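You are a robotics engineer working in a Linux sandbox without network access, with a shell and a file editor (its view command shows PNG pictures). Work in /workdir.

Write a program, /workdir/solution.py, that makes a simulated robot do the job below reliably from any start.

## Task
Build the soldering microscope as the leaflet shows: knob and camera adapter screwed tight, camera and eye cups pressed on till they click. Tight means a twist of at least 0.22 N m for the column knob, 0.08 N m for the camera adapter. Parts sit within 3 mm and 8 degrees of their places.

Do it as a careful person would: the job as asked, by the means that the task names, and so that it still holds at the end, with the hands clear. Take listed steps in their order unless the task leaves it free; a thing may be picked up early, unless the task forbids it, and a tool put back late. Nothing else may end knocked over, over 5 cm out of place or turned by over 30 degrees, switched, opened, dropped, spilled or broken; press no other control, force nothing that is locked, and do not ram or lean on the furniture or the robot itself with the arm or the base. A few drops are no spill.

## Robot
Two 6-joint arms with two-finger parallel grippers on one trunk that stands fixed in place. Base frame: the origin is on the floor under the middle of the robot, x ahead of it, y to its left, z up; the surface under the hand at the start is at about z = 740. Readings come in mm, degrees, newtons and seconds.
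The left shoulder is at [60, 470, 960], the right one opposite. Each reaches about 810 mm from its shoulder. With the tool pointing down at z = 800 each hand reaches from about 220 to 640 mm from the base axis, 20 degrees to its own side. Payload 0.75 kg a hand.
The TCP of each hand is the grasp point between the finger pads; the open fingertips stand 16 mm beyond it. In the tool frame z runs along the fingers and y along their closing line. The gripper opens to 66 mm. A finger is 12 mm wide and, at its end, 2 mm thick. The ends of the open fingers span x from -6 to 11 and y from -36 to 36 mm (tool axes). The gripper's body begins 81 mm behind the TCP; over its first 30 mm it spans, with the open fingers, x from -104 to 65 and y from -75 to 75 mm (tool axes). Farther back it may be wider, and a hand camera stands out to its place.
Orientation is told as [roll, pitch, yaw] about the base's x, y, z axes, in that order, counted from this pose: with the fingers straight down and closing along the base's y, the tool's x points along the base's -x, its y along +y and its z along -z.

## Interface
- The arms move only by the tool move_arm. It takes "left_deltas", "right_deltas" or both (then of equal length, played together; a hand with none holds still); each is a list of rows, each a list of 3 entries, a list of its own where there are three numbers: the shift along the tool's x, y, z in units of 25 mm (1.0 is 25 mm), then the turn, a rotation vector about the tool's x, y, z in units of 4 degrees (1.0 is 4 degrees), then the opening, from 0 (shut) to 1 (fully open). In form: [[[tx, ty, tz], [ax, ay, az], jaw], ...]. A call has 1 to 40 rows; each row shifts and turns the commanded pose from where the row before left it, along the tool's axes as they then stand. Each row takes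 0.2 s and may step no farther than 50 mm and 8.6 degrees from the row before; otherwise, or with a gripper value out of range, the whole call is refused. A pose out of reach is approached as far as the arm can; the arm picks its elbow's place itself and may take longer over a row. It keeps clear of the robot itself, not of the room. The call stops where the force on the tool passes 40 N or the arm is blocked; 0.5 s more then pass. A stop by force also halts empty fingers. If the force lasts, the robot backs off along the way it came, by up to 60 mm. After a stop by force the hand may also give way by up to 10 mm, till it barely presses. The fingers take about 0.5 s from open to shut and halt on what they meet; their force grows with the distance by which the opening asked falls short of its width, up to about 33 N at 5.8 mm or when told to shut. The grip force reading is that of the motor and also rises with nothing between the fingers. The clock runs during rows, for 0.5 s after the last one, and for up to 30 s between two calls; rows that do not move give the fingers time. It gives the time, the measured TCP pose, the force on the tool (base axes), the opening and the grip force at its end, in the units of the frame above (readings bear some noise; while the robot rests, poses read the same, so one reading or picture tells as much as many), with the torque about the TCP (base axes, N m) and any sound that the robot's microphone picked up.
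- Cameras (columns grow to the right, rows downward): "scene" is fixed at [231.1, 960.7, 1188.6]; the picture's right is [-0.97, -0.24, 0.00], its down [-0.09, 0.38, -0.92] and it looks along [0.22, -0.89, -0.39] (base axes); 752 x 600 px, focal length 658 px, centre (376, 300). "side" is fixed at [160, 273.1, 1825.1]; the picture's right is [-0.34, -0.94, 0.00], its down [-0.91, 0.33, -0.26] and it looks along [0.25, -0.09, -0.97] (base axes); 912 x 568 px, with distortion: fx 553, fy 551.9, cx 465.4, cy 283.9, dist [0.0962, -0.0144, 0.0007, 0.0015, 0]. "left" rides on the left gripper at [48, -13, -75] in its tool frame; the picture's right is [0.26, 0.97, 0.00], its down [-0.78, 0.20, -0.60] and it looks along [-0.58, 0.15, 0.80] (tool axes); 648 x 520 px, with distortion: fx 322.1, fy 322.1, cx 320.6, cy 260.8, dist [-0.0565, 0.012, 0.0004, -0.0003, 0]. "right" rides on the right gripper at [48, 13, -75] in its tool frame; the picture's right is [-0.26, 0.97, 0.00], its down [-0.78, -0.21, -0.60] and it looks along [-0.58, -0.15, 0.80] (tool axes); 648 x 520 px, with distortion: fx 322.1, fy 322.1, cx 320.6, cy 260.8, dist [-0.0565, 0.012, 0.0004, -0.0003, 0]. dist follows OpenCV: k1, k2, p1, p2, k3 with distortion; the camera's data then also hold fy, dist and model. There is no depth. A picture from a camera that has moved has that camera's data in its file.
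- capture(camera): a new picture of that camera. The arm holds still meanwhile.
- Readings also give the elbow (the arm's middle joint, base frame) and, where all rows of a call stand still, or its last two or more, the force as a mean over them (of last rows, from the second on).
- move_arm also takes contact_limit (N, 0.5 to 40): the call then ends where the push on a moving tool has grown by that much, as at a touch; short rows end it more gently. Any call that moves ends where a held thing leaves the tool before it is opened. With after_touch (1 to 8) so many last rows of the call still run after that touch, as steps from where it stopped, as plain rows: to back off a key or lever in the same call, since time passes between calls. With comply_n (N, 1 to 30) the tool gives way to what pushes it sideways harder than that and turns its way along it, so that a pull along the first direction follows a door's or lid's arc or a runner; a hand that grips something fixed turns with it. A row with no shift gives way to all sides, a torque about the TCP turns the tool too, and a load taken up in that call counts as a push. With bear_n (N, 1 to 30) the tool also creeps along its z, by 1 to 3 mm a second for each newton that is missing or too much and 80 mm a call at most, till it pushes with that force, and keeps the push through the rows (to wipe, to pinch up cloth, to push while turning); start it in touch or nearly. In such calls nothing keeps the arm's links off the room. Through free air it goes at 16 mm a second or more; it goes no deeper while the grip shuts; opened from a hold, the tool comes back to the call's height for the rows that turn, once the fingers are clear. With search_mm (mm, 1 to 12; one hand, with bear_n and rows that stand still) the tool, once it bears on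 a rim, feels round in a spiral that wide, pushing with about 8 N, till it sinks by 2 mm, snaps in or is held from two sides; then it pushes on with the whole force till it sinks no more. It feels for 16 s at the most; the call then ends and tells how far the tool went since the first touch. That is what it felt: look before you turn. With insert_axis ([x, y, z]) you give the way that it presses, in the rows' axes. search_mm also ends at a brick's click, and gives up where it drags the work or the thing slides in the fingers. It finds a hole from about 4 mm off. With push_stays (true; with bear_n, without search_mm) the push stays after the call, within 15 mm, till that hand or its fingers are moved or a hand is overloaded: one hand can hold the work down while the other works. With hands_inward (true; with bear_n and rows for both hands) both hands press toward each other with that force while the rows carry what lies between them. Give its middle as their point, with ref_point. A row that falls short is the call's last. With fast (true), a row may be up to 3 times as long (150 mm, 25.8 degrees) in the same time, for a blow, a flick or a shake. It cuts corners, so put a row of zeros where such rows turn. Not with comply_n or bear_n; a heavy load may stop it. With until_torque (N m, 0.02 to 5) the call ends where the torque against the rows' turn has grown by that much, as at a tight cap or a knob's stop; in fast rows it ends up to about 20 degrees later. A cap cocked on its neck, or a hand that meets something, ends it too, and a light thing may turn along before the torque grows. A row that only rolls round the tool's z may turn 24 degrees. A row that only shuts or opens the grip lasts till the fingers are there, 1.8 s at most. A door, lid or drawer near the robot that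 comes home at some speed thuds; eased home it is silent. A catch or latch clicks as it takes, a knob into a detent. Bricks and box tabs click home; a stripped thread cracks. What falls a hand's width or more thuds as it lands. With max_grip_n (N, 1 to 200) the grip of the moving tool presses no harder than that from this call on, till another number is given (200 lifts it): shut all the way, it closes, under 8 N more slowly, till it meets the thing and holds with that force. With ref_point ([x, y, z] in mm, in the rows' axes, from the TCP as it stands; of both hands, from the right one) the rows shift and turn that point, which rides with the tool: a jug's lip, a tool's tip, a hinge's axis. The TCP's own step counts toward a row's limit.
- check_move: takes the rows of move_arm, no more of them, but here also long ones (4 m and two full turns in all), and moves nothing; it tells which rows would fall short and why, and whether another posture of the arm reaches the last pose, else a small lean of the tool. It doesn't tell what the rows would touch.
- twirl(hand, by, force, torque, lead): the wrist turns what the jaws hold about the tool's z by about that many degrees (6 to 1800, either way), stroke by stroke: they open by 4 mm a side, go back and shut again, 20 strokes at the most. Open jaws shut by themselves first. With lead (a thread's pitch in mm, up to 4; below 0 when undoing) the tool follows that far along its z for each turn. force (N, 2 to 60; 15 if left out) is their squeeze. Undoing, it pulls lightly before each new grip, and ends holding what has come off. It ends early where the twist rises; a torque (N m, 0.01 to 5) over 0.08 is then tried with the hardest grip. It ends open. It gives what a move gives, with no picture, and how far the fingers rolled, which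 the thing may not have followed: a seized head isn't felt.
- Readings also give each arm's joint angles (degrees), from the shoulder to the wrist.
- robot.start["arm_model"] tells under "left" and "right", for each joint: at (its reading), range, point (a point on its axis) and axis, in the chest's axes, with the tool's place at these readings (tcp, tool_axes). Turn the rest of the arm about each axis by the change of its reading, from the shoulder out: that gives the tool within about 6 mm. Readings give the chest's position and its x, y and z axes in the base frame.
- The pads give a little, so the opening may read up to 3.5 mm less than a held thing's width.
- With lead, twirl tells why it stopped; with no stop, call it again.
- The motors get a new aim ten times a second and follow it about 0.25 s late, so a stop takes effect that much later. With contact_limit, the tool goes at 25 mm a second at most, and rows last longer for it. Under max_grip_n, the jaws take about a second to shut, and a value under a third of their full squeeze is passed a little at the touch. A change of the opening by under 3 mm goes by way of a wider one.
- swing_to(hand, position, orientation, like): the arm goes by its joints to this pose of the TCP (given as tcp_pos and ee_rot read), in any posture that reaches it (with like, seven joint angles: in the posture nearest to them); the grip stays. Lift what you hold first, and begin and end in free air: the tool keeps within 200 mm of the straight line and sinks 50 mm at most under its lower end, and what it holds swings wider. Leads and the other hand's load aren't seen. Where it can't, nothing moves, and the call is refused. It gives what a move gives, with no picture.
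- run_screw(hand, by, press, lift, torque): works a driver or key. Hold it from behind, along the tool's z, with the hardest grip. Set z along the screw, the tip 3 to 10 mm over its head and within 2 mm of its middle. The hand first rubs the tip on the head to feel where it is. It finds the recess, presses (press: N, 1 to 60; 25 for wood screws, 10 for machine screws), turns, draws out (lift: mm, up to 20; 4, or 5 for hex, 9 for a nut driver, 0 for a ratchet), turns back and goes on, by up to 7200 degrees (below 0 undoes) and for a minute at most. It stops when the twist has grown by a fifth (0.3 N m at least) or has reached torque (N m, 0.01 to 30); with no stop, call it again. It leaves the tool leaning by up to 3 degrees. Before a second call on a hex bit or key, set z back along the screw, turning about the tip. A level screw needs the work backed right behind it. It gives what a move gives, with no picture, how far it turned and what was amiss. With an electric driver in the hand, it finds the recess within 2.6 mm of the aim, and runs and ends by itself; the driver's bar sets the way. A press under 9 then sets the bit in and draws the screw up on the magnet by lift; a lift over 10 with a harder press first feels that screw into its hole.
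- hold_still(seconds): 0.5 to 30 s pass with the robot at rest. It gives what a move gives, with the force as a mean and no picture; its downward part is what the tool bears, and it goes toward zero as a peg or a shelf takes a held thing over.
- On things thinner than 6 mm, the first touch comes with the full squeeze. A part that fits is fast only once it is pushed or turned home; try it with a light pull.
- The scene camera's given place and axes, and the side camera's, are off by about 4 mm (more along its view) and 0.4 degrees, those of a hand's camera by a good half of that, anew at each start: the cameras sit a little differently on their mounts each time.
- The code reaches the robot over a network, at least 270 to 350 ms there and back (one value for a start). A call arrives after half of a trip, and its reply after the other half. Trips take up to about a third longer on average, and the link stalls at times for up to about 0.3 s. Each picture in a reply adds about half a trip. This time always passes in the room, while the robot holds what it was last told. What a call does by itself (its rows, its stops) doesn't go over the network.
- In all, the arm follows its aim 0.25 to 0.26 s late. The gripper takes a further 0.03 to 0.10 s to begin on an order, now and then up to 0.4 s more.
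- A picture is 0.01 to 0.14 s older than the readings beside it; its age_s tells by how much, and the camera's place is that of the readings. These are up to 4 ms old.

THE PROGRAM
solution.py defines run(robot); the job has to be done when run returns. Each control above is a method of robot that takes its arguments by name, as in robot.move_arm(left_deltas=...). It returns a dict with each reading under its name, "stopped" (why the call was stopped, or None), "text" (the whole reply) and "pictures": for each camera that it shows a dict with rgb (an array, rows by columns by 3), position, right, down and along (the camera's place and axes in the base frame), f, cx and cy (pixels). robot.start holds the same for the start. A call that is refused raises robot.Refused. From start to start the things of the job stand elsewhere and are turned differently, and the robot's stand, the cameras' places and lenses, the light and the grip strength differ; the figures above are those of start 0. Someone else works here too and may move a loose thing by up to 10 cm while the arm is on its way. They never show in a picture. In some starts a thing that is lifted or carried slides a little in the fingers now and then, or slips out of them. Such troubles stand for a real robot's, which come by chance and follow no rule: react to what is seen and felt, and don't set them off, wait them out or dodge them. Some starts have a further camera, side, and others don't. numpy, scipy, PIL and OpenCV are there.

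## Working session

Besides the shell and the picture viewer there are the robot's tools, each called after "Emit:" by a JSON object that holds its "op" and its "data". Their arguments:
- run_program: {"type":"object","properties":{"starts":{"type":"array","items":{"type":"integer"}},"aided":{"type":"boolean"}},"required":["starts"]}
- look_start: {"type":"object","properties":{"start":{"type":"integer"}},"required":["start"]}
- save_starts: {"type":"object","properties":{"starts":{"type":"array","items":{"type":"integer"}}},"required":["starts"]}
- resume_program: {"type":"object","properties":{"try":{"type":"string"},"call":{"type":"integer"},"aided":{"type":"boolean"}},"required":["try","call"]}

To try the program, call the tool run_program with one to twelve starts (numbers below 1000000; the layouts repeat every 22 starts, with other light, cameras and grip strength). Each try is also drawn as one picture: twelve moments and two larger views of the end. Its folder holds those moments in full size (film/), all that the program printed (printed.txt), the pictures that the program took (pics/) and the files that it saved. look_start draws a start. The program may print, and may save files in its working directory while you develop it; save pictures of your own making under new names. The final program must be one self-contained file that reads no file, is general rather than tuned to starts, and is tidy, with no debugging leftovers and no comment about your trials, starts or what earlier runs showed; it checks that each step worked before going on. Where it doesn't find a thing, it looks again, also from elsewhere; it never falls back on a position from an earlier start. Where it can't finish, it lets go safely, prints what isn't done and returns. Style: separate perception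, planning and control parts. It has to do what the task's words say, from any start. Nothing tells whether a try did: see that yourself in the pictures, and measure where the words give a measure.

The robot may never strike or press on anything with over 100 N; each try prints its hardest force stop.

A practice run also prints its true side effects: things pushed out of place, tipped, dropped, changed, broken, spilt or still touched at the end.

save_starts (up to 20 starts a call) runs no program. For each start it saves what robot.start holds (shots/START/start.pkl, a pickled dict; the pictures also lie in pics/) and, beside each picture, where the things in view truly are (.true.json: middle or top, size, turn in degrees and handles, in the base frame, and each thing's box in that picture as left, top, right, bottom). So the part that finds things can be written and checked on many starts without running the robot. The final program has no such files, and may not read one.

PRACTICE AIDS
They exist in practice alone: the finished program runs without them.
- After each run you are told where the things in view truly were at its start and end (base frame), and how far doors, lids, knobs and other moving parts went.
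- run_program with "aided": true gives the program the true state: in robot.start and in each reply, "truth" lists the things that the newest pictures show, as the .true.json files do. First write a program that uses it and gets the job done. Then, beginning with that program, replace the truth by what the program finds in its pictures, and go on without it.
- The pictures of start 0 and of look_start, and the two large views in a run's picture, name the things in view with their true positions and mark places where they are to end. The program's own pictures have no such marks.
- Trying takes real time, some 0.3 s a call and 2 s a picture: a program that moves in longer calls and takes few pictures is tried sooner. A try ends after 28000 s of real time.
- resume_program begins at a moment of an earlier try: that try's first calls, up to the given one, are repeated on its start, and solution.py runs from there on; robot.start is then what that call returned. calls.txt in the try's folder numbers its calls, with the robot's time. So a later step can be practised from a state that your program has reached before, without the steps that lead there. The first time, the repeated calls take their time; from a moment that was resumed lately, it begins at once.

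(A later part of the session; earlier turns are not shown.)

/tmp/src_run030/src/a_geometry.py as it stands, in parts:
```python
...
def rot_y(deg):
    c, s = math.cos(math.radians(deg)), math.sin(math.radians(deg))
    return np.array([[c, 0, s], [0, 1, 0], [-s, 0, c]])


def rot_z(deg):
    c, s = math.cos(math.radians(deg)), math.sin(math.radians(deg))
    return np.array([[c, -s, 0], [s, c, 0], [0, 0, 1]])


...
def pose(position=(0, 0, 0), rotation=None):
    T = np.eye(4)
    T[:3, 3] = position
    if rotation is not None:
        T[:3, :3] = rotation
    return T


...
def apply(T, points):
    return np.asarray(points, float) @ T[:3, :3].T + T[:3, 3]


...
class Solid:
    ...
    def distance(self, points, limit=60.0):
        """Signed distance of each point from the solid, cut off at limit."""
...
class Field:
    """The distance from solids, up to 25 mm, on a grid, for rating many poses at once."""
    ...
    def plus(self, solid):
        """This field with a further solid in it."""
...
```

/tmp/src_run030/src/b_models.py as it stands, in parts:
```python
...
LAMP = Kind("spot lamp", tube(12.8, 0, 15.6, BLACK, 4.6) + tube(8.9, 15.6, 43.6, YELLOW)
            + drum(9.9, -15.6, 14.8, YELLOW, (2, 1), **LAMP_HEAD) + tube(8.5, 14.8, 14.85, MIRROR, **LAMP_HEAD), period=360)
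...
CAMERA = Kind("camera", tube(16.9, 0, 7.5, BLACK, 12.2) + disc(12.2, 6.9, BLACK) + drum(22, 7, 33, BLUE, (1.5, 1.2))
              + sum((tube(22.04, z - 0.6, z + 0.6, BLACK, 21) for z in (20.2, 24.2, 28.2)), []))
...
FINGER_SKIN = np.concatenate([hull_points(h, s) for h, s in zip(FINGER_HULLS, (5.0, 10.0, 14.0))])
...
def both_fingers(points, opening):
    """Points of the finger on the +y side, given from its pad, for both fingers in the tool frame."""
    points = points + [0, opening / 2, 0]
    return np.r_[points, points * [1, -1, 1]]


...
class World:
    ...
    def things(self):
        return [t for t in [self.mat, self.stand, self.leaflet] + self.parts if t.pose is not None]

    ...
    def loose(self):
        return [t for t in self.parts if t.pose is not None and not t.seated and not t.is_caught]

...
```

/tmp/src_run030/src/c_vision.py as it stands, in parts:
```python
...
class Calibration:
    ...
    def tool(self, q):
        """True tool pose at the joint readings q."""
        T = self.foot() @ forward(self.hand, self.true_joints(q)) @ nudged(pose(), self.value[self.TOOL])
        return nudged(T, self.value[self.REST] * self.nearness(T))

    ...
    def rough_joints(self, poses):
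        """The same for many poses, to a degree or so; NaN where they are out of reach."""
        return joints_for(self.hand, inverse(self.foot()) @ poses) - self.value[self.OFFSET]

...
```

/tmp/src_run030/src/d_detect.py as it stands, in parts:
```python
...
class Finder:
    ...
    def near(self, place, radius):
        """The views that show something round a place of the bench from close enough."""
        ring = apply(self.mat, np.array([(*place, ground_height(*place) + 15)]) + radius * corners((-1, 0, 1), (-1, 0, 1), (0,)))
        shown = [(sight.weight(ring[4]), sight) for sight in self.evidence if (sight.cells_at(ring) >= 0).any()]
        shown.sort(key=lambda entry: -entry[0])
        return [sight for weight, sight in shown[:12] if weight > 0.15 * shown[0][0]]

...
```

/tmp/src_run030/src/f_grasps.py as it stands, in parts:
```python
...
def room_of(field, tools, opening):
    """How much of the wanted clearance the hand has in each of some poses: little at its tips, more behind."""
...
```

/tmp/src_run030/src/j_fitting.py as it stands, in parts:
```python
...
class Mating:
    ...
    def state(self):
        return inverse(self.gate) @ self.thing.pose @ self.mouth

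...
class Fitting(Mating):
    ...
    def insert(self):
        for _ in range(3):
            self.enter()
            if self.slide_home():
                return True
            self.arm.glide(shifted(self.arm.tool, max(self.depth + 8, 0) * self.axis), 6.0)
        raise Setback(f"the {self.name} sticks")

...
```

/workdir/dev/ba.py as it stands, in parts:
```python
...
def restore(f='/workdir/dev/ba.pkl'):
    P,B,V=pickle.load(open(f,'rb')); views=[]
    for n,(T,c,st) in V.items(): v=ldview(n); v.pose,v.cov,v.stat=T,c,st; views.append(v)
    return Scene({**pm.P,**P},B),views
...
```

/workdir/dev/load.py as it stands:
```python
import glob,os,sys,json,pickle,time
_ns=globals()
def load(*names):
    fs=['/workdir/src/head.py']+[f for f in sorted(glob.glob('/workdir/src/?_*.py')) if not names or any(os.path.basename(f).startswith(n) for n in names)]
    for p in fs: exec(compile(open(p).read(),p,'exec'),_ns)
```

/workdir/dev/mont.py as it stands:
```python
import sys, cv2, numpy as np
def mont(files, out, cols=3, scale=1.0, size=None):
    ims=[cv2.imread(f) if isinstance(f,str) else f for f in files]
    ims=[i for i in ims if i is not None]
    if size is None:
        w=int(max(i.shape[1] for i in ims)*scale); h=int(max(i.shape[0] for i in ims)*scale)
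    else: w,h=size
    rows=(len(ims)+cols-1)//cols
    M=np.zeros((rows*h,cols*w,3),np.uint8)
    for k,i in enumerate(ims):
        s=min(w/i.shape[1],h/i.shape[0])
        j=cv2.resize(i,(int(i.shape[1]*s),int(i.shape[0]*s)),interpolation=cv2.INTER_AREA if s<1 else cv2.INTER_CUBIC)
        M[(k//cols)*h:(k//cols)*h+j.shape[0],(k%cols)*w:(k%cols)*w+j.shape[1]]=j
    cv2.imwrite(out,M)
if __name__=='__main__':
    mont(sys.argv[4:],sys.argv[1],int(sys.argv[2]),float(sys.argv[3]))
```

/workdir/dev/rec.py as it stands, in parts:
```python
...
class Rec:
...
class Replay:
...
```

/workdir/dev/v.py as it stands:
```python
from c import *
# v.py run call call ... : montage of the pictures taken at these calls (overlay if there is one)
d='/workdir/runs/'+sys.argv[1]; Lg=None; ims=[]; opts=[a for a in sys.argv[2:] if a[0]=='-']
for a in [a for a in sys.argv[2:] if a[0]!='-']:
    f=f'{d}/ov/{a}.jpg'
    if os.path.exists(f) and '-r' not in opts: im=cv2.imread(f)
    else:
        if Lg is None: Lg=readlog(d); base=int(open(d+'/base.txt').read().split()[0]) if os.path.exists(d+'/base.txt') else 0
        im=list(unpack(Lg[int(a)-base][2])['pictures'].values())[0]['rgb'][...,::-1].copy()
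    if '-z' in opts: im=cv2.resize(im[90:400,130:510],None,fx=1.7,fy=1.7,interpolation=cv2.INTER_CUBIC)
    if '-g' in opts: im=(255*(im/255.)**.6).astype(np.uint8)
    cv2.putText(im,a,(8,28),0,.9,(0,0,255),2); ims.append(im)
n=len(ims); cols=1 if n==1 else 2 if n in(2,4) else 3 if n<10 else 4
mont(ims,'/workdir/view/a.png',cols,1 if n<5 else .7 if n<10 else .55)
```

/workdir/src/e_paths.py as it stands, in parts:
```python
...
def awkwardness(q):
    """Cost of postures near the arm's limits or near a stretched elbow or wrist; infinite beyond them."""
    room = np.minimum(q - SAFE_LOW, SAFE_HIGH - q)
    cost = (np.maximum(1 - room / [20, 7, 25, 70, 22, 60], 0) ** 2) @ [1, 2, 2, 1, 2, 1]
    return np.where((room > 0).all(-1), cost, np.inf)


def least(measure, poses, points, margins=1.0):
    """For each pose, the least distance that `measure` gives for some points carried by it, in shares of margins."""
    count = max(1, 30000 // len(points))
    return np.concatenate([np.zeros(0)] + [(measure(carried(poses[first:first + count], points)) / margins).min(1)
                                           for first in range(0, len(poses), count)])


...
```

View /workdir/view/a.png

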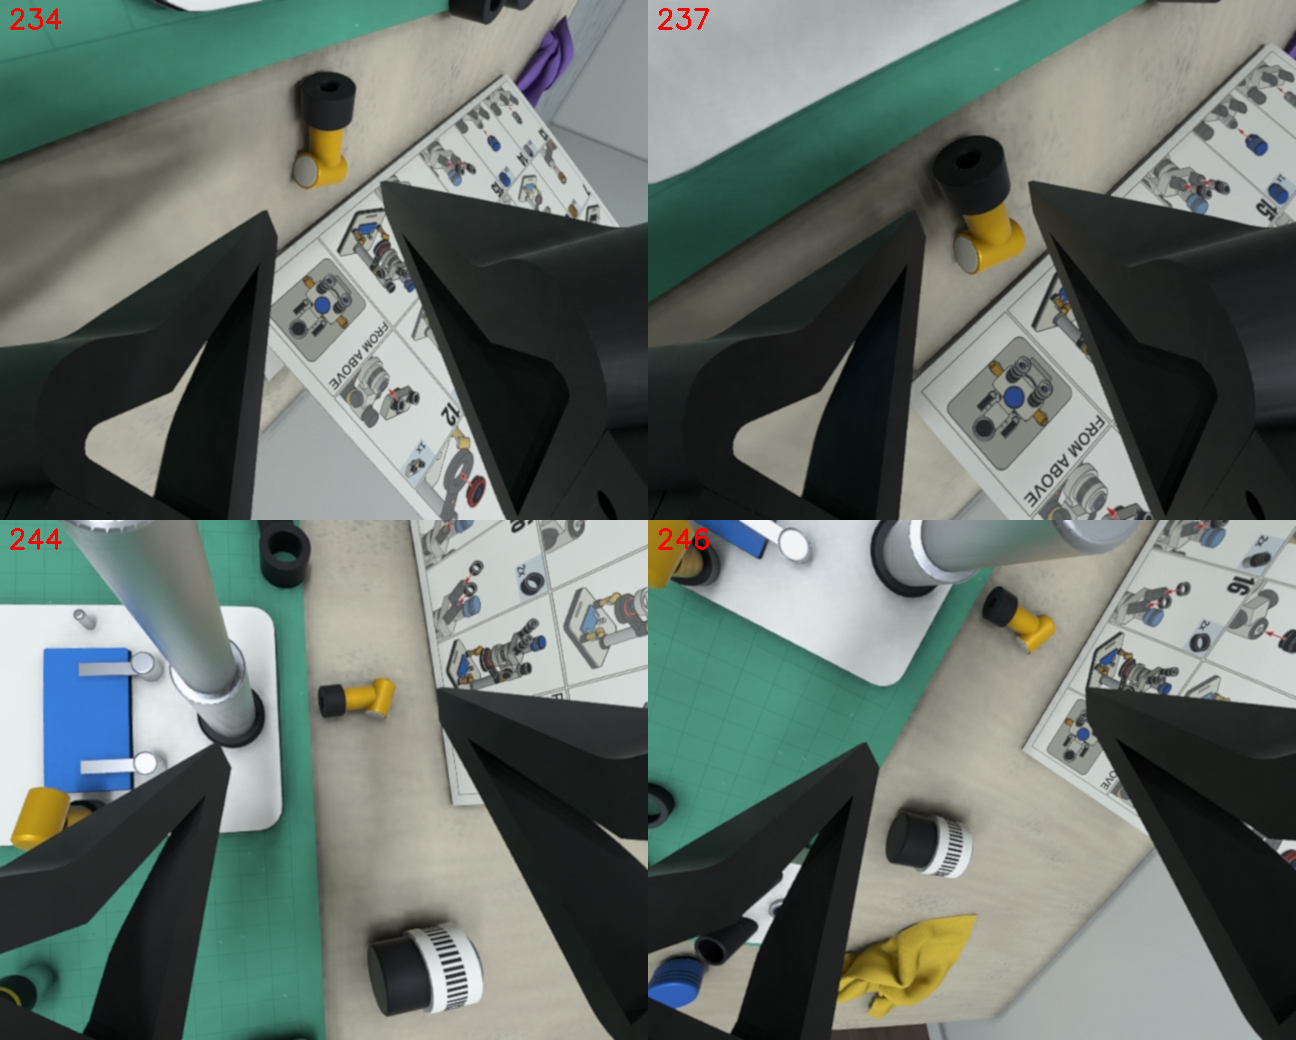

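```bash
cd /workdir && cat > /tmp/lamp.py <<'EOF'
import sys; sys.path.insert(0,'/workdir/dev')
from c import *
class R:
    Refused=KeyError
b=state.restore('/workdir/runs/030_start11/state_3done.pk',R()); w=b.world
t=[t for t in w.loose() if t.kind is LAMP][0]; print(t.pose,t.middle, w.stand.pose[:3,3])
cam=[t for t in w.loose() if t.kind is CAMERA][0]; print('camera',cam.middle)
field=w.field([t,cam]); cal=b.arms['right'].calibration
res=[]
for name,width,zs in(('base',25.6,(4,8,12)),('stem',17.8,(24,28,32))):
  for slack in (6,8):
    for z,p in itertools.product(zs,(1,2,3,4,5)):
        tools=[];keys=[]
        for turn,lean,roll in itertools.product(np.arange(0,360,2.5),range(30,151,5),(0,180)):
            axes=rot_z(turn)@rot_y(-lean)@TOOL_DOWN@rot_z(roll)
            tools.append(t.pose@pose((0,0,z),axes)@pose((-3.4,0,p-16.5))); keys.append((turn,lean,roll))
        tools=np.array(tools); keys=np.array(keys); ok=tools[:,2,2]<-0.3; tools,keys=tools[ok],keys[ok]
        q=cal.rough_joints(tools); ok=np.isfinite(awkwardness(q)); tools,keys,q=tools[ok],keys[ok],q[ok]
        room=room_of(field,tools,width+slack); 
        own=least(Field(t.middle-90,t.middle+90,2.).plus(t.solid).fine,tools,both_fingers(FINGER_SKIN,width+5))
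        ok=(room>.25)&(own>.5)
        if ok.any():
            i=np.argmax(room*ok); print(name,slack,z,p,'n',ok.sum(),'room %.2f'%room[i],keys[i],'tool z',tools[i][:3,2],'y',tools[i][:3,1],'q',q[i].round(0))
EOF
python /tmp/lamp.py; sed -n 140,323p src/b_models.py
```

```text
[[   0.1    -0.09    0.99  623.75]
 [  -0.99    0.03    0.11 -110.59]
 [  -0.04   -1.     -0.09  753.93]
 [   0.      0.      0.      1.  ]] [ 656.51 -109.94  750.88] [ 452.12 -108.6   740.  ]
camera [ 633.79 -198.89  755.98]
base 6 4 1 n 6 room 0.63 [122.5 110.    0. ] tool z [ 0.21  0.56 -0.8 ] y [-0.04  0.82  0.57] q [25. 67. 41. 32. 51.  6.]
base 6 4 2 n 4 room 0.46 [112.5 110.  180. ] tool z [ 0.22  0.42 -0.88] y [ 0.06 -0.91 -0.42] q [  28.   68.   37.   18.   55. -165.]
base 6 4 3 n 2 room 0.43 [110. 110. 180.] tool z [ 0.22  0.38 -0.9 ] y [ 0.07 -0.92 -0.38] q [  29.   69.   34.   14.   57. -162.]
base 6 4 4 n 1 room 0.43 [112.5 110.  180. ] tool z [ 0.22  0.42 -0.88] y [ 0.06 -0.91 -0.42] q [  28.   68.   36.   17.   55. -165.]
base 6 4 5 n 1 room 0.47 [112.5 110.  180. ] tool z [ 0.22  0.42 -0.88] y [ 0.06 -0.91 -0.42] q [  28.   69.   36.   17.   55. -165.]
base 6 8 1 n 3 room 0.38 [122.5 110.    0. ] tool z [ 0.21  0.56 -0.8 ] y [-0.04  0.82  0.57] q [25. 69. 38. 31. 52.  7.]
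base 6 12 1 n 1 room 0.42 [112.5 115.  180. ] tool z [ 0.3   0.42 -0.86] y [ 0.06 -0.91 -0.42] q [  29.   65.   43.   16.   46. -164.]
base 6 12 2 n 1 room 0.42 [112.5 115.  180. ] tool z [ 0.3   0.42 -0.86] y [ 0.06 -0.91 -0.42] q [  29.   66.   43.   16.   46. -164.]
base 6 12 3 n 1 room 0.33 [112.5 115.  180. ] tool z [ 0.3   0.42 -0.86] y [ 0.06 -0.91 -0.42] q [  29.   66.   42.   16.   46. -164.]
base 6 12 4 n 1 room 0.33 [112.5 115.  180. ] tool z [ 0.3   0.42 -0.86] y [ 0.06 -0.91 -0.42] q [  29.   66.   42.   16.   47. -164.]
base 8 4 1 n 5 room 0.47 [122.5 110.    0. ] tool z [ 0.21  0.56 -0.8 ] y [-0.04  0.82  0.57] q [25. 67. 41. 32. 51.  6.]
base 8 4 2 n 3 room 0.46 [112.5 110.  180. ] tool z [ 0.22  0.42 -0.88] y [ 0.06 -0.91 -0.42] q [  28.   68.   37.   18.   55. -165.]
base 8 4 3 n 2 room 0.43 [110. 110. 180.] tool z [ 0.22  0.38 -0.9 ] y [ 0.07 -0.92 -0.38] q [  29.   69.   34.   14.   57. -162.]
base 8 4 4 n 1 room 0.43 [112.5 110.  180. ] tool z [ 0.22  0.42 -0.88] y [ 0.06 -0.91 -0.42] q [  28.   68.   36.   17.   55. -165.]
base 8 4 5 n 1 room 0.39 [112.5 110.  180. ] tool z [ 0.22  0.42 -0.88] y [ 0.06 -0.91 -0.42] q [  28.   69.   36.   17.   55. -165.]
base 8 8 1 n 2 room 0.37 [120. 110.   0.] tool z [ 0.21  0.53 -0.82] y [-0.04  0.85  0.53] q [25. 69. 36. 27. 53.  9.]
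base 8 12 1 n 1 room 0.42 [112.5 115.  180. ] tool z [ 0.3   0.42 -0.86] y [ 0.06 -0.91 -0.42] q [  29.   65.   43.   16.   46. -164.]
base 8 12 2 n 1 room 0.42 [112.5 115.  180. ] tool z [ 0.3   0.42 -0.86] y [ 0.06 -0.91 -0.42] q [  29.   66.   43.   16.   46. -164.]
base 8 12 3 n 1 room 0.33 [112.5 115.  180. ] tool z [ 0.3   0.42 -0.86] y [ 0.06 -0.91 -0.42] q [  29.   66.   42.   16.   46. -164.]
base 8 12 4 n 1 room 0.33 [112.5 115.  180. ] tool z [ 0.3   0.42 -0.86] y [ 0.06 -0.91 -0.42] q [  29.   66.   42.   16.   47. -164.]
stem 6 24 1 n 5 room 0.53 [125. 115.   0.] tool z [ 0.3   0.58 -0.76] y [-0.03  0.8   0.6 ] q [24. 69. 40. 35. 45.  4.]
stem 6 24 2 n 1 room 0.31 [125. 115.   0.] tool z [ 0.3   0.58 -0.76] y [-0.03  0.8   0.6 ] q [25. 69. 40. 35. 45.  4.]
stem 8 24 1 n 1 room 0.37 [125. 115.   0.] tool z [ 0.3   0.58 -0.76] y [-0.03  0.8   0.6 ] q [24. 69. 40. 35. 45.  4.]
    return np.r_[vertices, points[np.unique(np.round(points / spacing), axis=0, return_index=True)[1]]]


FULL_OPENING = 66.0
TIP_FRONT, TIP_BACK = np.array([8.38, 0.55, 17.5]), np.array([-1.59, 0.13, 16.46])
BACK_EDGE, FRONT_EDGE = np.array([-23.06, 5.91, -45.0]), np.array([16.91, 19.07, -25.0])
FINGER_HULLS = (
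    np.array([TIP_FRONT, TIP_BACK, (8.4, 2, 15.5), (-1.6, 2, 15), (-25, 6, -50), (-25, 25, -50), (19, 5, -34),
              (19, 23, -34), (-22, 7, -58), (-22, 25, -58), (19, 7, -58), (19, 25, -58)]),
    np.array([(x, y, z) for y in (6, 26.5) for x, z in ((18, -34), (28, -43), (31, -49), (30, -56), (24, -62), (0, -58))]),
    corners((-17, 24), (7, 33), (-98, -59)))
BODY_BOXES = (((-30, 31), (-75, 75), (-104, -96)), ((-28, 28), (-31, 31), (-145, -104)),
              ((-106, -28), (-23, 23), (-142, -97)), ((30, 66), (-24, 24), (-96, -72)))
FINGER_SKIN = np.concatenate([hull_points(h, s) for h, s in zip(FINGER_HULLS, (5.0, 10.0, 14.0))])
BODY_SKIN = np.concatenate([hull_points(corners(*spans), 16.0) for spans in BODY_BOXES])
FINGER_PLANES = [np.unique(ConvexHull(h).equations.round(5), axis=0) for h in FINGER_HULLS]
LINK_RADIUS = 38.0
WRIST_SKIN = np.array([rot_z(turn) @ (LINK_RADIUS, 0, z) for turn in range(0, 360, 45) for z in (-160, -185, -210)])


def both_fingers(points, opening):
    """Points of the finger on the +y side, given from its pad, for both fingers in the tool frame."""
    points = points + [0, opening / 2, 0]
    return np.r_[points, points * [1, -1, 1]]


def finger_blockers(tool, opening):
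    """The fingers as convex bodies, each a set of planes in the base frame."""
    bodies = []
    for planes, side in itertools.product(FINGER_PLANES, (1, -1)):
        normals = (planes[:, :3] * [1, side, 1]) @ tool[:3, :3].T
        bodies.append(np.c_[normals, planes[:, 3] - planes[:, 1] * opening / 2 - normals @ tool[:3, 3]])
    return bodies


def link_skin(joints, axes):
    """Points on the outside of the upper arm and the forearm, from the chains of many postures."""
    skins = []
    for first, shares in ((1, np.linspace(0.7, 1, 3)), (2, np.linspace(0.1, 1, 12))):
        a, b, across = joints[:, first, None], joints[:, first + 1, None], axes[:, first, None]
        under = np.cross(unit(b - a), across)
        skins += [a + (b - a) * shares[:, None] + LINK_RADIUS * (c * across + s * under)
                  for c, s in ((1, 0), (-1, 0), (0, 1), (0, -1), (0.7, 0.7), (-0.7, 0.7), (0.7, -0.7), (-0.7, -0.7))]
    return np.concatenate(skins, 1).astype(np.float32)


def arm_solid(hand, q, tool, opening):
    """An arm at the joint angles q with its hand at a pose; the first two pieces enclose the fingers."""
    _, elbow, wrist = chain(hand, q)[1][1:4]
    reach = opening / 2 + 33
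    fingers = ((-25, 31), (-reach, reach), (-98, -30)), ((-14, 17), (10 - reach, reach - 10), (-30, 18))
    hand_ = [box(*spans, BLACK) for spans in fingers + BODY_BOXES]
    links = [tube(LINK_RADIUS, -LINK_RADIUS, norm(b - a) + past, BLACK, at=a, turn=swing(UP, b - a))
             for a, b, past in ((shoulder(hand), elbow, LINK_RADIUS), (elbow, wrist, LINK_RADIUS), (wrist, apply(tool, -140 * UP), 0))]
    return Solid.union([Solid.of(sum(hand_, [])).placed(tool), Solid.of(sum(links, []))])


def nominal_mount(hand):
    """Pose of a hand's camera in the tool frame, by design."""
    s = SIDE[hand]
    u, _, vt = np.linalg.svd(np.array([[0.256 * s, 0.9667, 0], [-0.7757, 0.2053 * s, -0.5968],
                                       [-0.5769, 0.153 * s, 0.8024]]).T)
    return pose((47.7, -12.7 * s, -75.0), u @ vt)


def spread(shift, turn):
    """Covariance of a twist from the standard deviations of its shifts and turns."""
    return np.diag(np.r_[np.broadcast_to(shift, 3), np.broadcast_to(turn, 3)] ** 2.0 + 1e-8)


def moved_cov(cov, frame, point):
    """The covariance of a twist in a frame, as that of a twist about a point in base axes."""
    change = np.kron(np.eye(2), frame[:3, :3])
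    change[:3, 3:] = np.radians(np.cross(frame[:3, :3].T, point - frame[:3, 3])).T
    return change @ cov @ change.T


def ground_height(x, y):
    """Height of the bench, the mat or the stand's base at places in the mat's frame."""
    on_mat = (x > MAT_X[0]) & (x < MAT_X[1]) & (np.abs(y) < MAT_Y)
    return np.where((x > BASE_X[0]) & (x < BASE_X[1]) & (np.abs(y) < BASE_Y), BASE_TOP, MAT_TOP * on_mat)


class Thing:
    """A thing in the room; cov is that of a twist about its middle, None if its pose is certain."""

    def __init__(self, kind, where=None, cov=None):
        self.kind, self.pose, self.cov = kind, where, cov
        self.bearer, self.seat, self.riders = None, None, []
        self.shunned, self.is_caught = [], False

    @property
    def seated(self):
        return self.bearer is not None

    @property
    def stack(self):
        """The thing and all that bears it."""
        return [self] + (self.bearer.stack if self.seated else [])

    @property
    def solid(self):
        return self.kind.solid.placed(self.pose)

    @property
    def middle(self):
        return apply(self.pose, self.kind.middle)

    def move_to(self, where):
        for rider in self.riders:
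            rider.move_to(where @ inverse(self.pose) @ rider.pose)
        self.pose = where

    def nudge(self, twist):
        self.move_to(shifted(turned_about(self.pose, self.middle, rot_vec(twist[3:])), twist[:3]))

    def allow(self, cov):
        """Lets the pose be fitted, with the covariance of a twist about the mouth."""
        self.cov = moved_cov(cov, self.pose @ pose(self.kind.mouth), self.middle)

    def swung(self, turn):
        """The thing's pose after a turn about its mouth."""
        return self.pose @ turned_about(pose(), self.kind.mouth, rot_z(turn))

    def seat_on(self, bearer, goal):
        self.bearer, self.seat = bearer, inverse(bearer.pose) @ goal @ pose(self.kind.mouth)
        bearer.riders.append(self)

    def settle(self):
        """Brings a seated thing's pose back within the play of its seat, on which it is free to turn."""
        seat = self.bearer.pose @ self.seat
        state = inverse(seat) @ self.pose @ pose(self.kind.mouth)
        tilt = swing(UP, state[:3, 2])
        shift = np.r_[limited(state[:2, 3], 0.9), limited(state[2:3, 3], 1.2)]
        self.pose = seat @ pose(shift, rot_vec(limited(vec_of(tilt), 2.5)) @ tilt.T @ state[:3, :3]) @ pose(-self.kind.mouth)


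def is_level(thing, mat):
    """Whether a thing stands upright or upside down, all of it on one level."""
    x, y, _ = apply(inverse(mat) @ thing.pose, thing.kind.skin).T
    return abs(thing.pose[2, 2]) > 0.999 and np.ptp(ground_height(x, y)) == 0


class World:
    """What is known about the table and the things on it."""

    def __init__(self):
        self.mat, self.stand, self.leaflet = Thing(MAT), Thing(STAND), Thing(LEAFLET)
        self.parts = [Thing(kind) for kind in KIT]
        self.clutter, self.fixtures = [], None

    def things(self):
        return [t for t in [self.mat, self.stand, self.leaflet] + self.parts if t.pose is not None]

    def seated(self):
        return [t for t in self.parts if t.seated]

    def loose(self):
        return [t for t in self.parts if t.pose is not None and not t.seated and not t.is_caught]

    def solids(self, without=()):
        return [TABLE, TRUNK] + [t.solid for t in self.things() if t not in without]

    def obstacles(self, without=()):
        return Solid.union(self.solids(without) + self.clutter)

    def loosen(self, thing, shift=2.0):
        """Lets a loose thing's pose be fitted anew, as far as what it rests on allows."""
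        level = is_level(thing, self.mat.pose)
        thing.cov = spread((shift, shift, 0.3), (0.3, 0.3, 1.5 * shift)) if level else spread((shift, shift, 0.7 * shift), 1.5 * shift)

    def steady(self, shaken):
        """Lets the stand and the seated parts be fitted anew; after a touch they may have slid or turned."""
        self.stand.cov = spread((1, 1, 0), (0, 0, 0.5)) if shaken else None
        for thing in self.seated():
            thing.allow(spread(0.3, (0.2, 0.2, 2.0 if shaken else 0.4)))

    def map_fixtures(self):
        fixtures = self.obstacles([self.stand, *self.parts])
        self.fixtures = Field((130, -860, TABLE_Z - 8), (850, 760, TABLE_Z + 540), 4.0).plus(fixtures)

    def field(self, without=(), further=()):
        solids = [t.solid for t in [self.stand, *self.parts] if t.pose is not None and t not in without]
        return self.fixtures.plus(Solid.union(solids + list(further)))
```

```bash
cd /workdir && for s in 0 1 2 3 8 12 16 20; do echo "--- $s"; grep "SETBACK" runs/030_start$s/notes.txt | cut -c1-100 | grep -v "free way" | tr '\n' ';'; echo; done; grep -B7 -A4 "SETBACK the fingers" runs/030_start20/notes.txt | cut -c1-170 | head -70
```

```text
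--- 0
101 SETBACK the stage plate does not go in;609 SETBACK the prism head does not sit right;647 SETBACK the prism head does not sit right;
--- 1
180 SETBACK the spot lamp is not where it was;246 SETBACK the ring light slipped from the fingers;
--- 2
152 SETBACK the spot lamp is not where it was;737 SETBACK the eyepiece slipped from the fingers;
--- 3
138 SETBACK the fingers have not closed on the stage clip;148 SETBACK the fingers have not closed on the stage clip;
--- 8
371 SETBACK the focus arm slipped from the fingers;566 SETBACK the fingers do not get round the prism head;576 SETBACK the fingers do not get round the prism head;
--- 12
69 SETBACK the stage plate slipped from the fingers;136 SETBACK no stage plate has been found;264 SETBACK the stage clip slipped from the fingers;345 SETBACK the spot lamp has slipped from the fingers;378 SETBACK the spot lamp is not where it was;394 SETBACK the fingers have not closed on the spot lamp;
--- 16
187 SETBACK the fingers do not get round the spot lamp;198 SETBACK the fingers do not get round the spot lamp;478 SETBACK the focus arm does not sit right;490 SETBACK the left arm was stopped on its way: stopped in row 3 (left hand): the force on the tool;500 SETBACK the focus arm is not where it was;883 SETBACK there is no room to turn the camera adapter;901 SETBACK there is no room to turn the camera adapter;
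--- 20
142 SETBACK the fingers do not get round the stage clip;
126 held T(  2 -4  1)[65/92 bg 0/0] (1.6 0.5 -2.5 0.5 -3.3 -1.4)
131 down (3.0 -0.4 -0.2 -0.5 -0.5 0.7) (2.1 1.4 10.1)
135 inspect T(  4 -5 -1)[53/75 bg 137/161] spot lamp [ 97 109] spot lamp [0 0] eye cup [0 0]
135 == stage clip left False 15.8 40.0
137 inspect T(  3 -3 -0)[58/85 bg 492/556] spot lamp [125 154] spot lamp [37 44] eye cup [0 0]
141 inspect T(  3 -3 -1)[72/97 bg 63/63 | 54/70 bg 332/358]
142 in (-5.9 -27.1 32.1) stopped in row 10 (left hand): the force on the tool passed its limit at 44 N (the readings are from after the stop); the commanded pose is now t
142 SETBACK the fingers do not get round the stage clip
144 == stage clip left False 15.8 50.0
146 inspect T(  2 -3  1)[56/70 bg 495/568] spot lamp [121 154] spot lamp [43 55] eye cup [0 0]
150 inspect T(  2 -2 -0)[98/156 bg 125/146 | 54/69 bg 336/363]
151 in (0.3 0.6 0.8) 
```

```bash
cd /workdir && cat dev/lg.py; python dev/lg.py 030_start20 138 143 | cut -c1-260; echo; sed -n '/^12[0-9] ==\|^11[0-9] ==/,/^17[0-9] DONE/p' runs/030_start3/notes.txt | cut -c1-150 | head -40; grep -B6 -A2 "SETBACK the fingers" runs/030_start16/notes.txt | cut -c1-170
```

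```text
from c import *
# lg.py run a b : readings of calls a..b
d='/workdir/runs/'+sys.argv[1]; a,b=int(sys.argv[2]),int(sys.argv[3])
with open(d+'/log.pk','rb') as f:
    for i in range(b+1):
        try: (n,k),r=pickle.load(f)
        except EOFError: break
        if i>=a and n=='move_arm':
            h='left' if 'left_deltas' in k else 'right'
            print(i,h[0],len(k[h+'_deltas']),'rows p',fmt(r[h+'_tcp_pos'],7,1),'q',fmt(np.delete(r[h+'_joint angles'],2),6,0),'F',fmt(r[h+'_wrist_force'],6,1),'T',fmt(r[h+'_wrist_torque'],6,2),'o',r[h+'_opening'],(r['stopped'] or '')[:70])
138 l 14 rows p   319.6  109.3  816.5 q     71    53    70   -41    97   -28 F   -1.2   6.3   2.1 T  -0.08 -0.04 -0.04 o 25.2 
139 l 9 rows p   333.7  131.3  798.1 q     69    53    76   -43    92   -26 F   -0.6  -3.0   7.0 T  -0.31 -0.09 -0.08 o 25.1 
140 l 14 rows p   353.5  154.0  795.2 q     66    52    78   -44    90   -25 F    2.1   3.7  16.9 T  -0.92 -0.17  0.24 o 25.6 
142 l 14 rows p   347.2  136.5  800.4 q     69    53    77   -47    91   -26 F   -1.6   4.8   4.0 T  -0.23 -0.10 -0.03 o 25.2 stopped in row 10 (left hand): the force on the tool passed its limit 
143 l 4 rows p   346.9  136.2  800.4 q     69    53    77   -47    91   -26 F   -1.4   4.1   2.7 T  -0.19 -0.09 -0.06 o 25.2 

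177 down (2.1 -0.4 0.6 0.2 -0.5 -0.2) (-8.6 -5.2 1.1)
181 inspect T(  4  0  7)[73/142 bg 222/284] spacer sleeve [23 32] eyepiece [0 0] eyepiece [173 226]
181 == spot lamp right True 17.6 50.0
183 inspect T(  4  0  7)[70/143 bg 554/648] spacer sleeve [0 0] eyepiece [40 50] eyepiece [ 91 114]
186 inspect T( -3 -1 -2)[111/183 bg 136/137 | 72/144 bg 424/487]
187 in (-6.2 4.2 4.4) 
187 SETBACK the fingers do not get round the spot lamp
190 == spot lamp right False 17.6 60.0
192 inspect T( -2 -1 -3)[67/128 bg 477/578] spacer sleeve [0 0] eyepiece [105 124] eyepiece [0 0]
195 inspect T( -1 -1 -1)[136/228 bg 174/226 | 74/127 bg 373/453]
196 in (0.3 4.3 5.1) 
197 in (0.5 2.0 4.9) 
198 in (1.9 1.6 4.7) 
198 SETBACK the fingers do not get round the spot lamp
201 == spot lamp right False 17.6 60.0
203 inspect T( -2 -1 -1)[109/137 bg 467/573] spacer sleeve [0 0] eyepiece [101 125] eyepiece [0 0]
```

```bash
cd /workdir && python dev/v.py 030_start20 135 137 141 146; grep -n "fingers have not" -B8 -A2 runs/030_start3/notes.txt | cut -c1-150
```

```text
34-125 pressed (0.1 0.5 -7.9) h 0.1 (0.2 0.1 -0.0) F (7.4 5.7 0.0) 
35-130 left T( -2 -4  1)[135/165 bg 340/370 | 67/78 bg 346/386]  (-0.1 -0.1 -7.7) h 0.3 (0.1 -0.3 -0.5) F (7.6 6.6 -4.3) 
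36-130 DONE 1 stage clip
37-130 == stage clip left False 15.8 50.0
38-133 inspect T( -3 -5  1)[80/119 bg 522/607] spot lamp [0 0] focus arm [211 243] eye cup [0 0]
39-136 inspect T( -4 -4  1)[112/166 bg 41/43 | 77/118 bg 313/363]
40-137 in (0.3 -0.9 0.6) 
41-138 shut 15.8 0.0
42:138 SETBACK the fingers have not closed on the stage clip
43-141 == stage clip left False 15.8 40.0
44-143 inspect T( -8 -3  1)[53/112 bg 41/43] spot lamp [0 0] focus arm [0 0] eye cup [0 0]
45-146 inspect T( -3 -5  0)[83/135 bg 44/48 | 59/110 bg 44/46]
46-147 in (-0.3 0.3 -0.9) 
47-148 shut 15.8 0.0
48:148 SETBACK the fingers have not closed on the stage clip
49-151 == stage clip left False 15.8 60.0
50-153 inspect T( -1 -4 -1)[47/61 bg 0/0] spot lamp [0 0] focus arm [0 0] eye cup [0 0]
```

View /workdir/view/a.png

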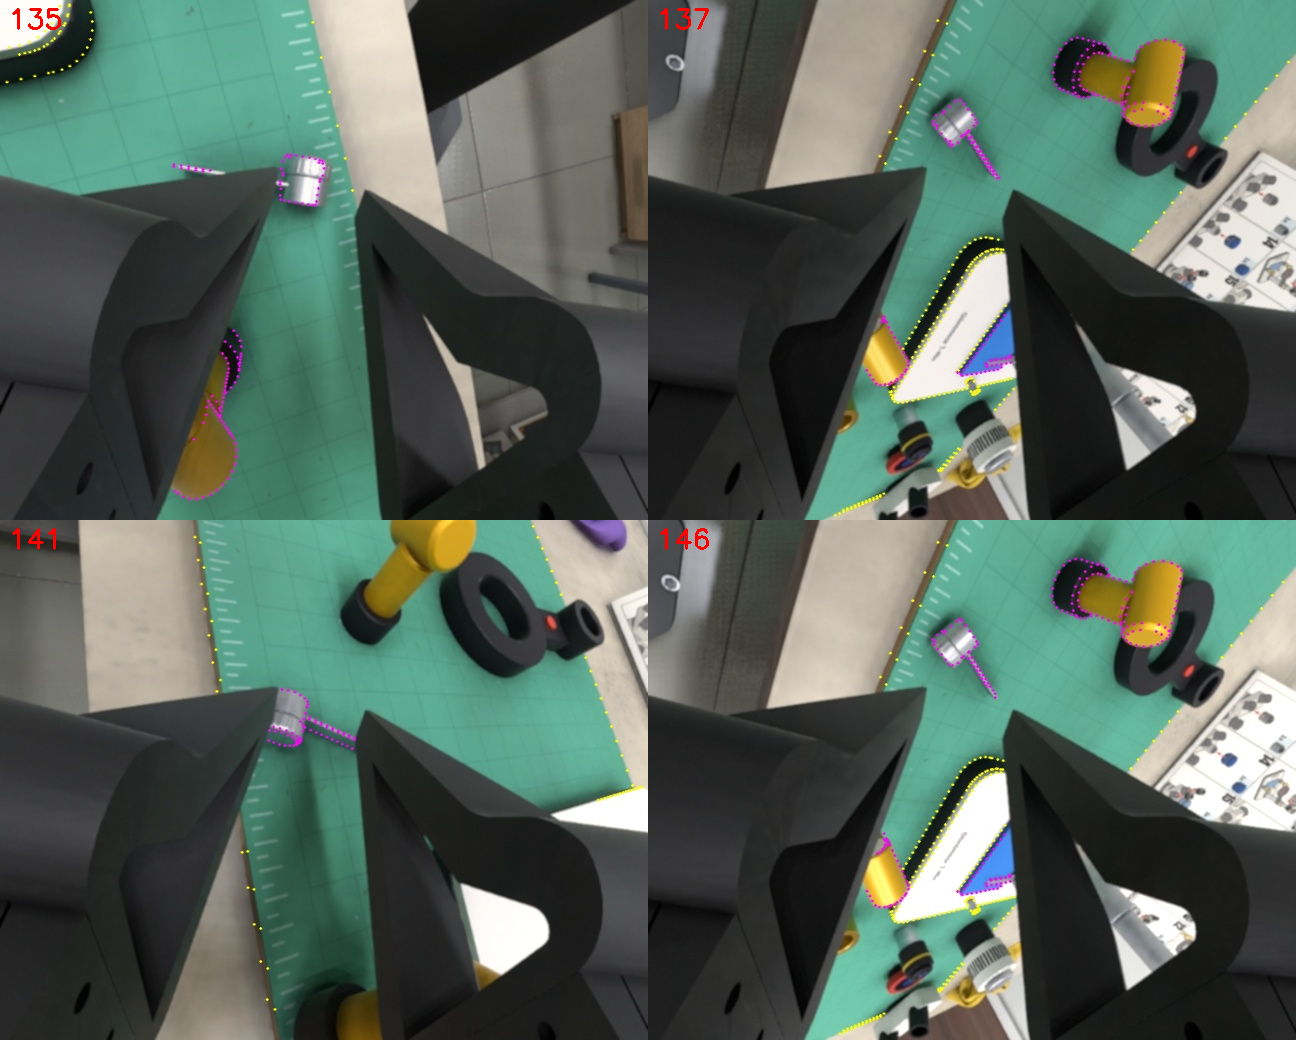

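```bash
cd /workdir && cat > dev/near.py <<'EOF'
from c import *
# near.py RUN state step first last : replays, and tells what each hand is nearest to after each move
run,name,step,first,last=sys.argv[1],sys.argv[2],*map(int,sys.argv[3:6])
d='/workdir/runs/'+run; base=int(dict(l.split() for l in open(d+'/states.txt'))[name])
os.makedirs('/tmp/rp',exist_ok=True); os.chdir('/tmp/rp'); open('notes.txt','w').close(); open('log.pk','w').close()
rp=Replay(d,base); rp.L=rp.L[:last+1]
r=Rec(rp,base); b=state.restore(d+f'/state_{name}.pk',r)
old=Arm.send
def new(a,*x,**k):
    old(a,*x,**k)
    if rp.i>=first:
        skin=np.r_[both_fingers(FINGER_SKIN,a.opening),BODY_SKIN,WRIST_SKIN]; p=apply(a.tool,skin); out=[]
        for n,s in [('table',TABLE),('trunk',TRUNK)]+[(t.kind.name,t.solid) for t in b.world.things()]:
            dd=s.distance(p,60); out.append((round(float(dd.min()),1),n,skin[dd.argmin()].round(0)))
        print(rp.i,a.tool[:3,3],a.tool[:3,2],a.tool[:3,1],sorted(out,key=lambda o:o[0])[:3])
Arm.send=new
try: b.do(b.steps[step])
except End: pass
EOF
cat runs/030_start20/states.txt | head -4 | tr '\n' ';';  python dev/near.py 030_start20 1done 2 138 143 | cut -c1-330; python dev/v.py 030_start3 133 136 143 146 -z
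```

```text
stock 58;0done 85;1done 114;2done 192;138 [320.19 108.84 812.52] [ 0.43  0.69 -0.58] [ 0.9  -0.39  0.21] [(10.4, 'trunk', array([ -30.,  -75., -104.])), (15.1, 'spot lamp', array([-12.,  25., -13.])), (39.7, 'table', array([-106.,  -23.,  -97.]))]
139 [333.9  131.31 794.29] [ 0.45  0.7  -0.56] [ 0.89 -0.4   0.21] [(2.6, 'spot lamp', array([-23.,  35., -43.])), (19.5, 'table', array([-106.,  -23.,  -97.])), (23.4, 'trunk', array([ -30.,  -75., -104.]))]
140 [353.34 154.11 791.52] [ 0.42  0.71 -0.56] [ 0.9  -0.36  0.23] [(9.7, 'eye cup', array([-106.,   23.,  -97.])), (12.3, 'spot lamp', array([-25.,  19., -50.])), (16.3, 'stage clip', array([ -2., -13.,  16.]))]
142 [347.49 137.94 796.34] [ 0.49  0.69 -0.53] [ 0.87 -0.44  0.24] [(1.8, 'spot lamp', array([-25.,  38., -50.])), (16.1, 'table', array([-106.,  -23.,  -97.])), (23.0, 'eye cup', array([-106.,   23.,  -97.]))]
Trying again: the fingers do not get round the stage clip.
143 [347.2  137.63 796.34] [ 0.49  0.69 -0.53] [ 0.87 -0.43  0.23] [(1.7, 'spot lamp', array([-25.,  38., -50.])), (16.2, 'table', array([-106.,  -23.,  -97.])), (23.3, 'eye cup', array([-106.,   23.,  -97.]))]
```

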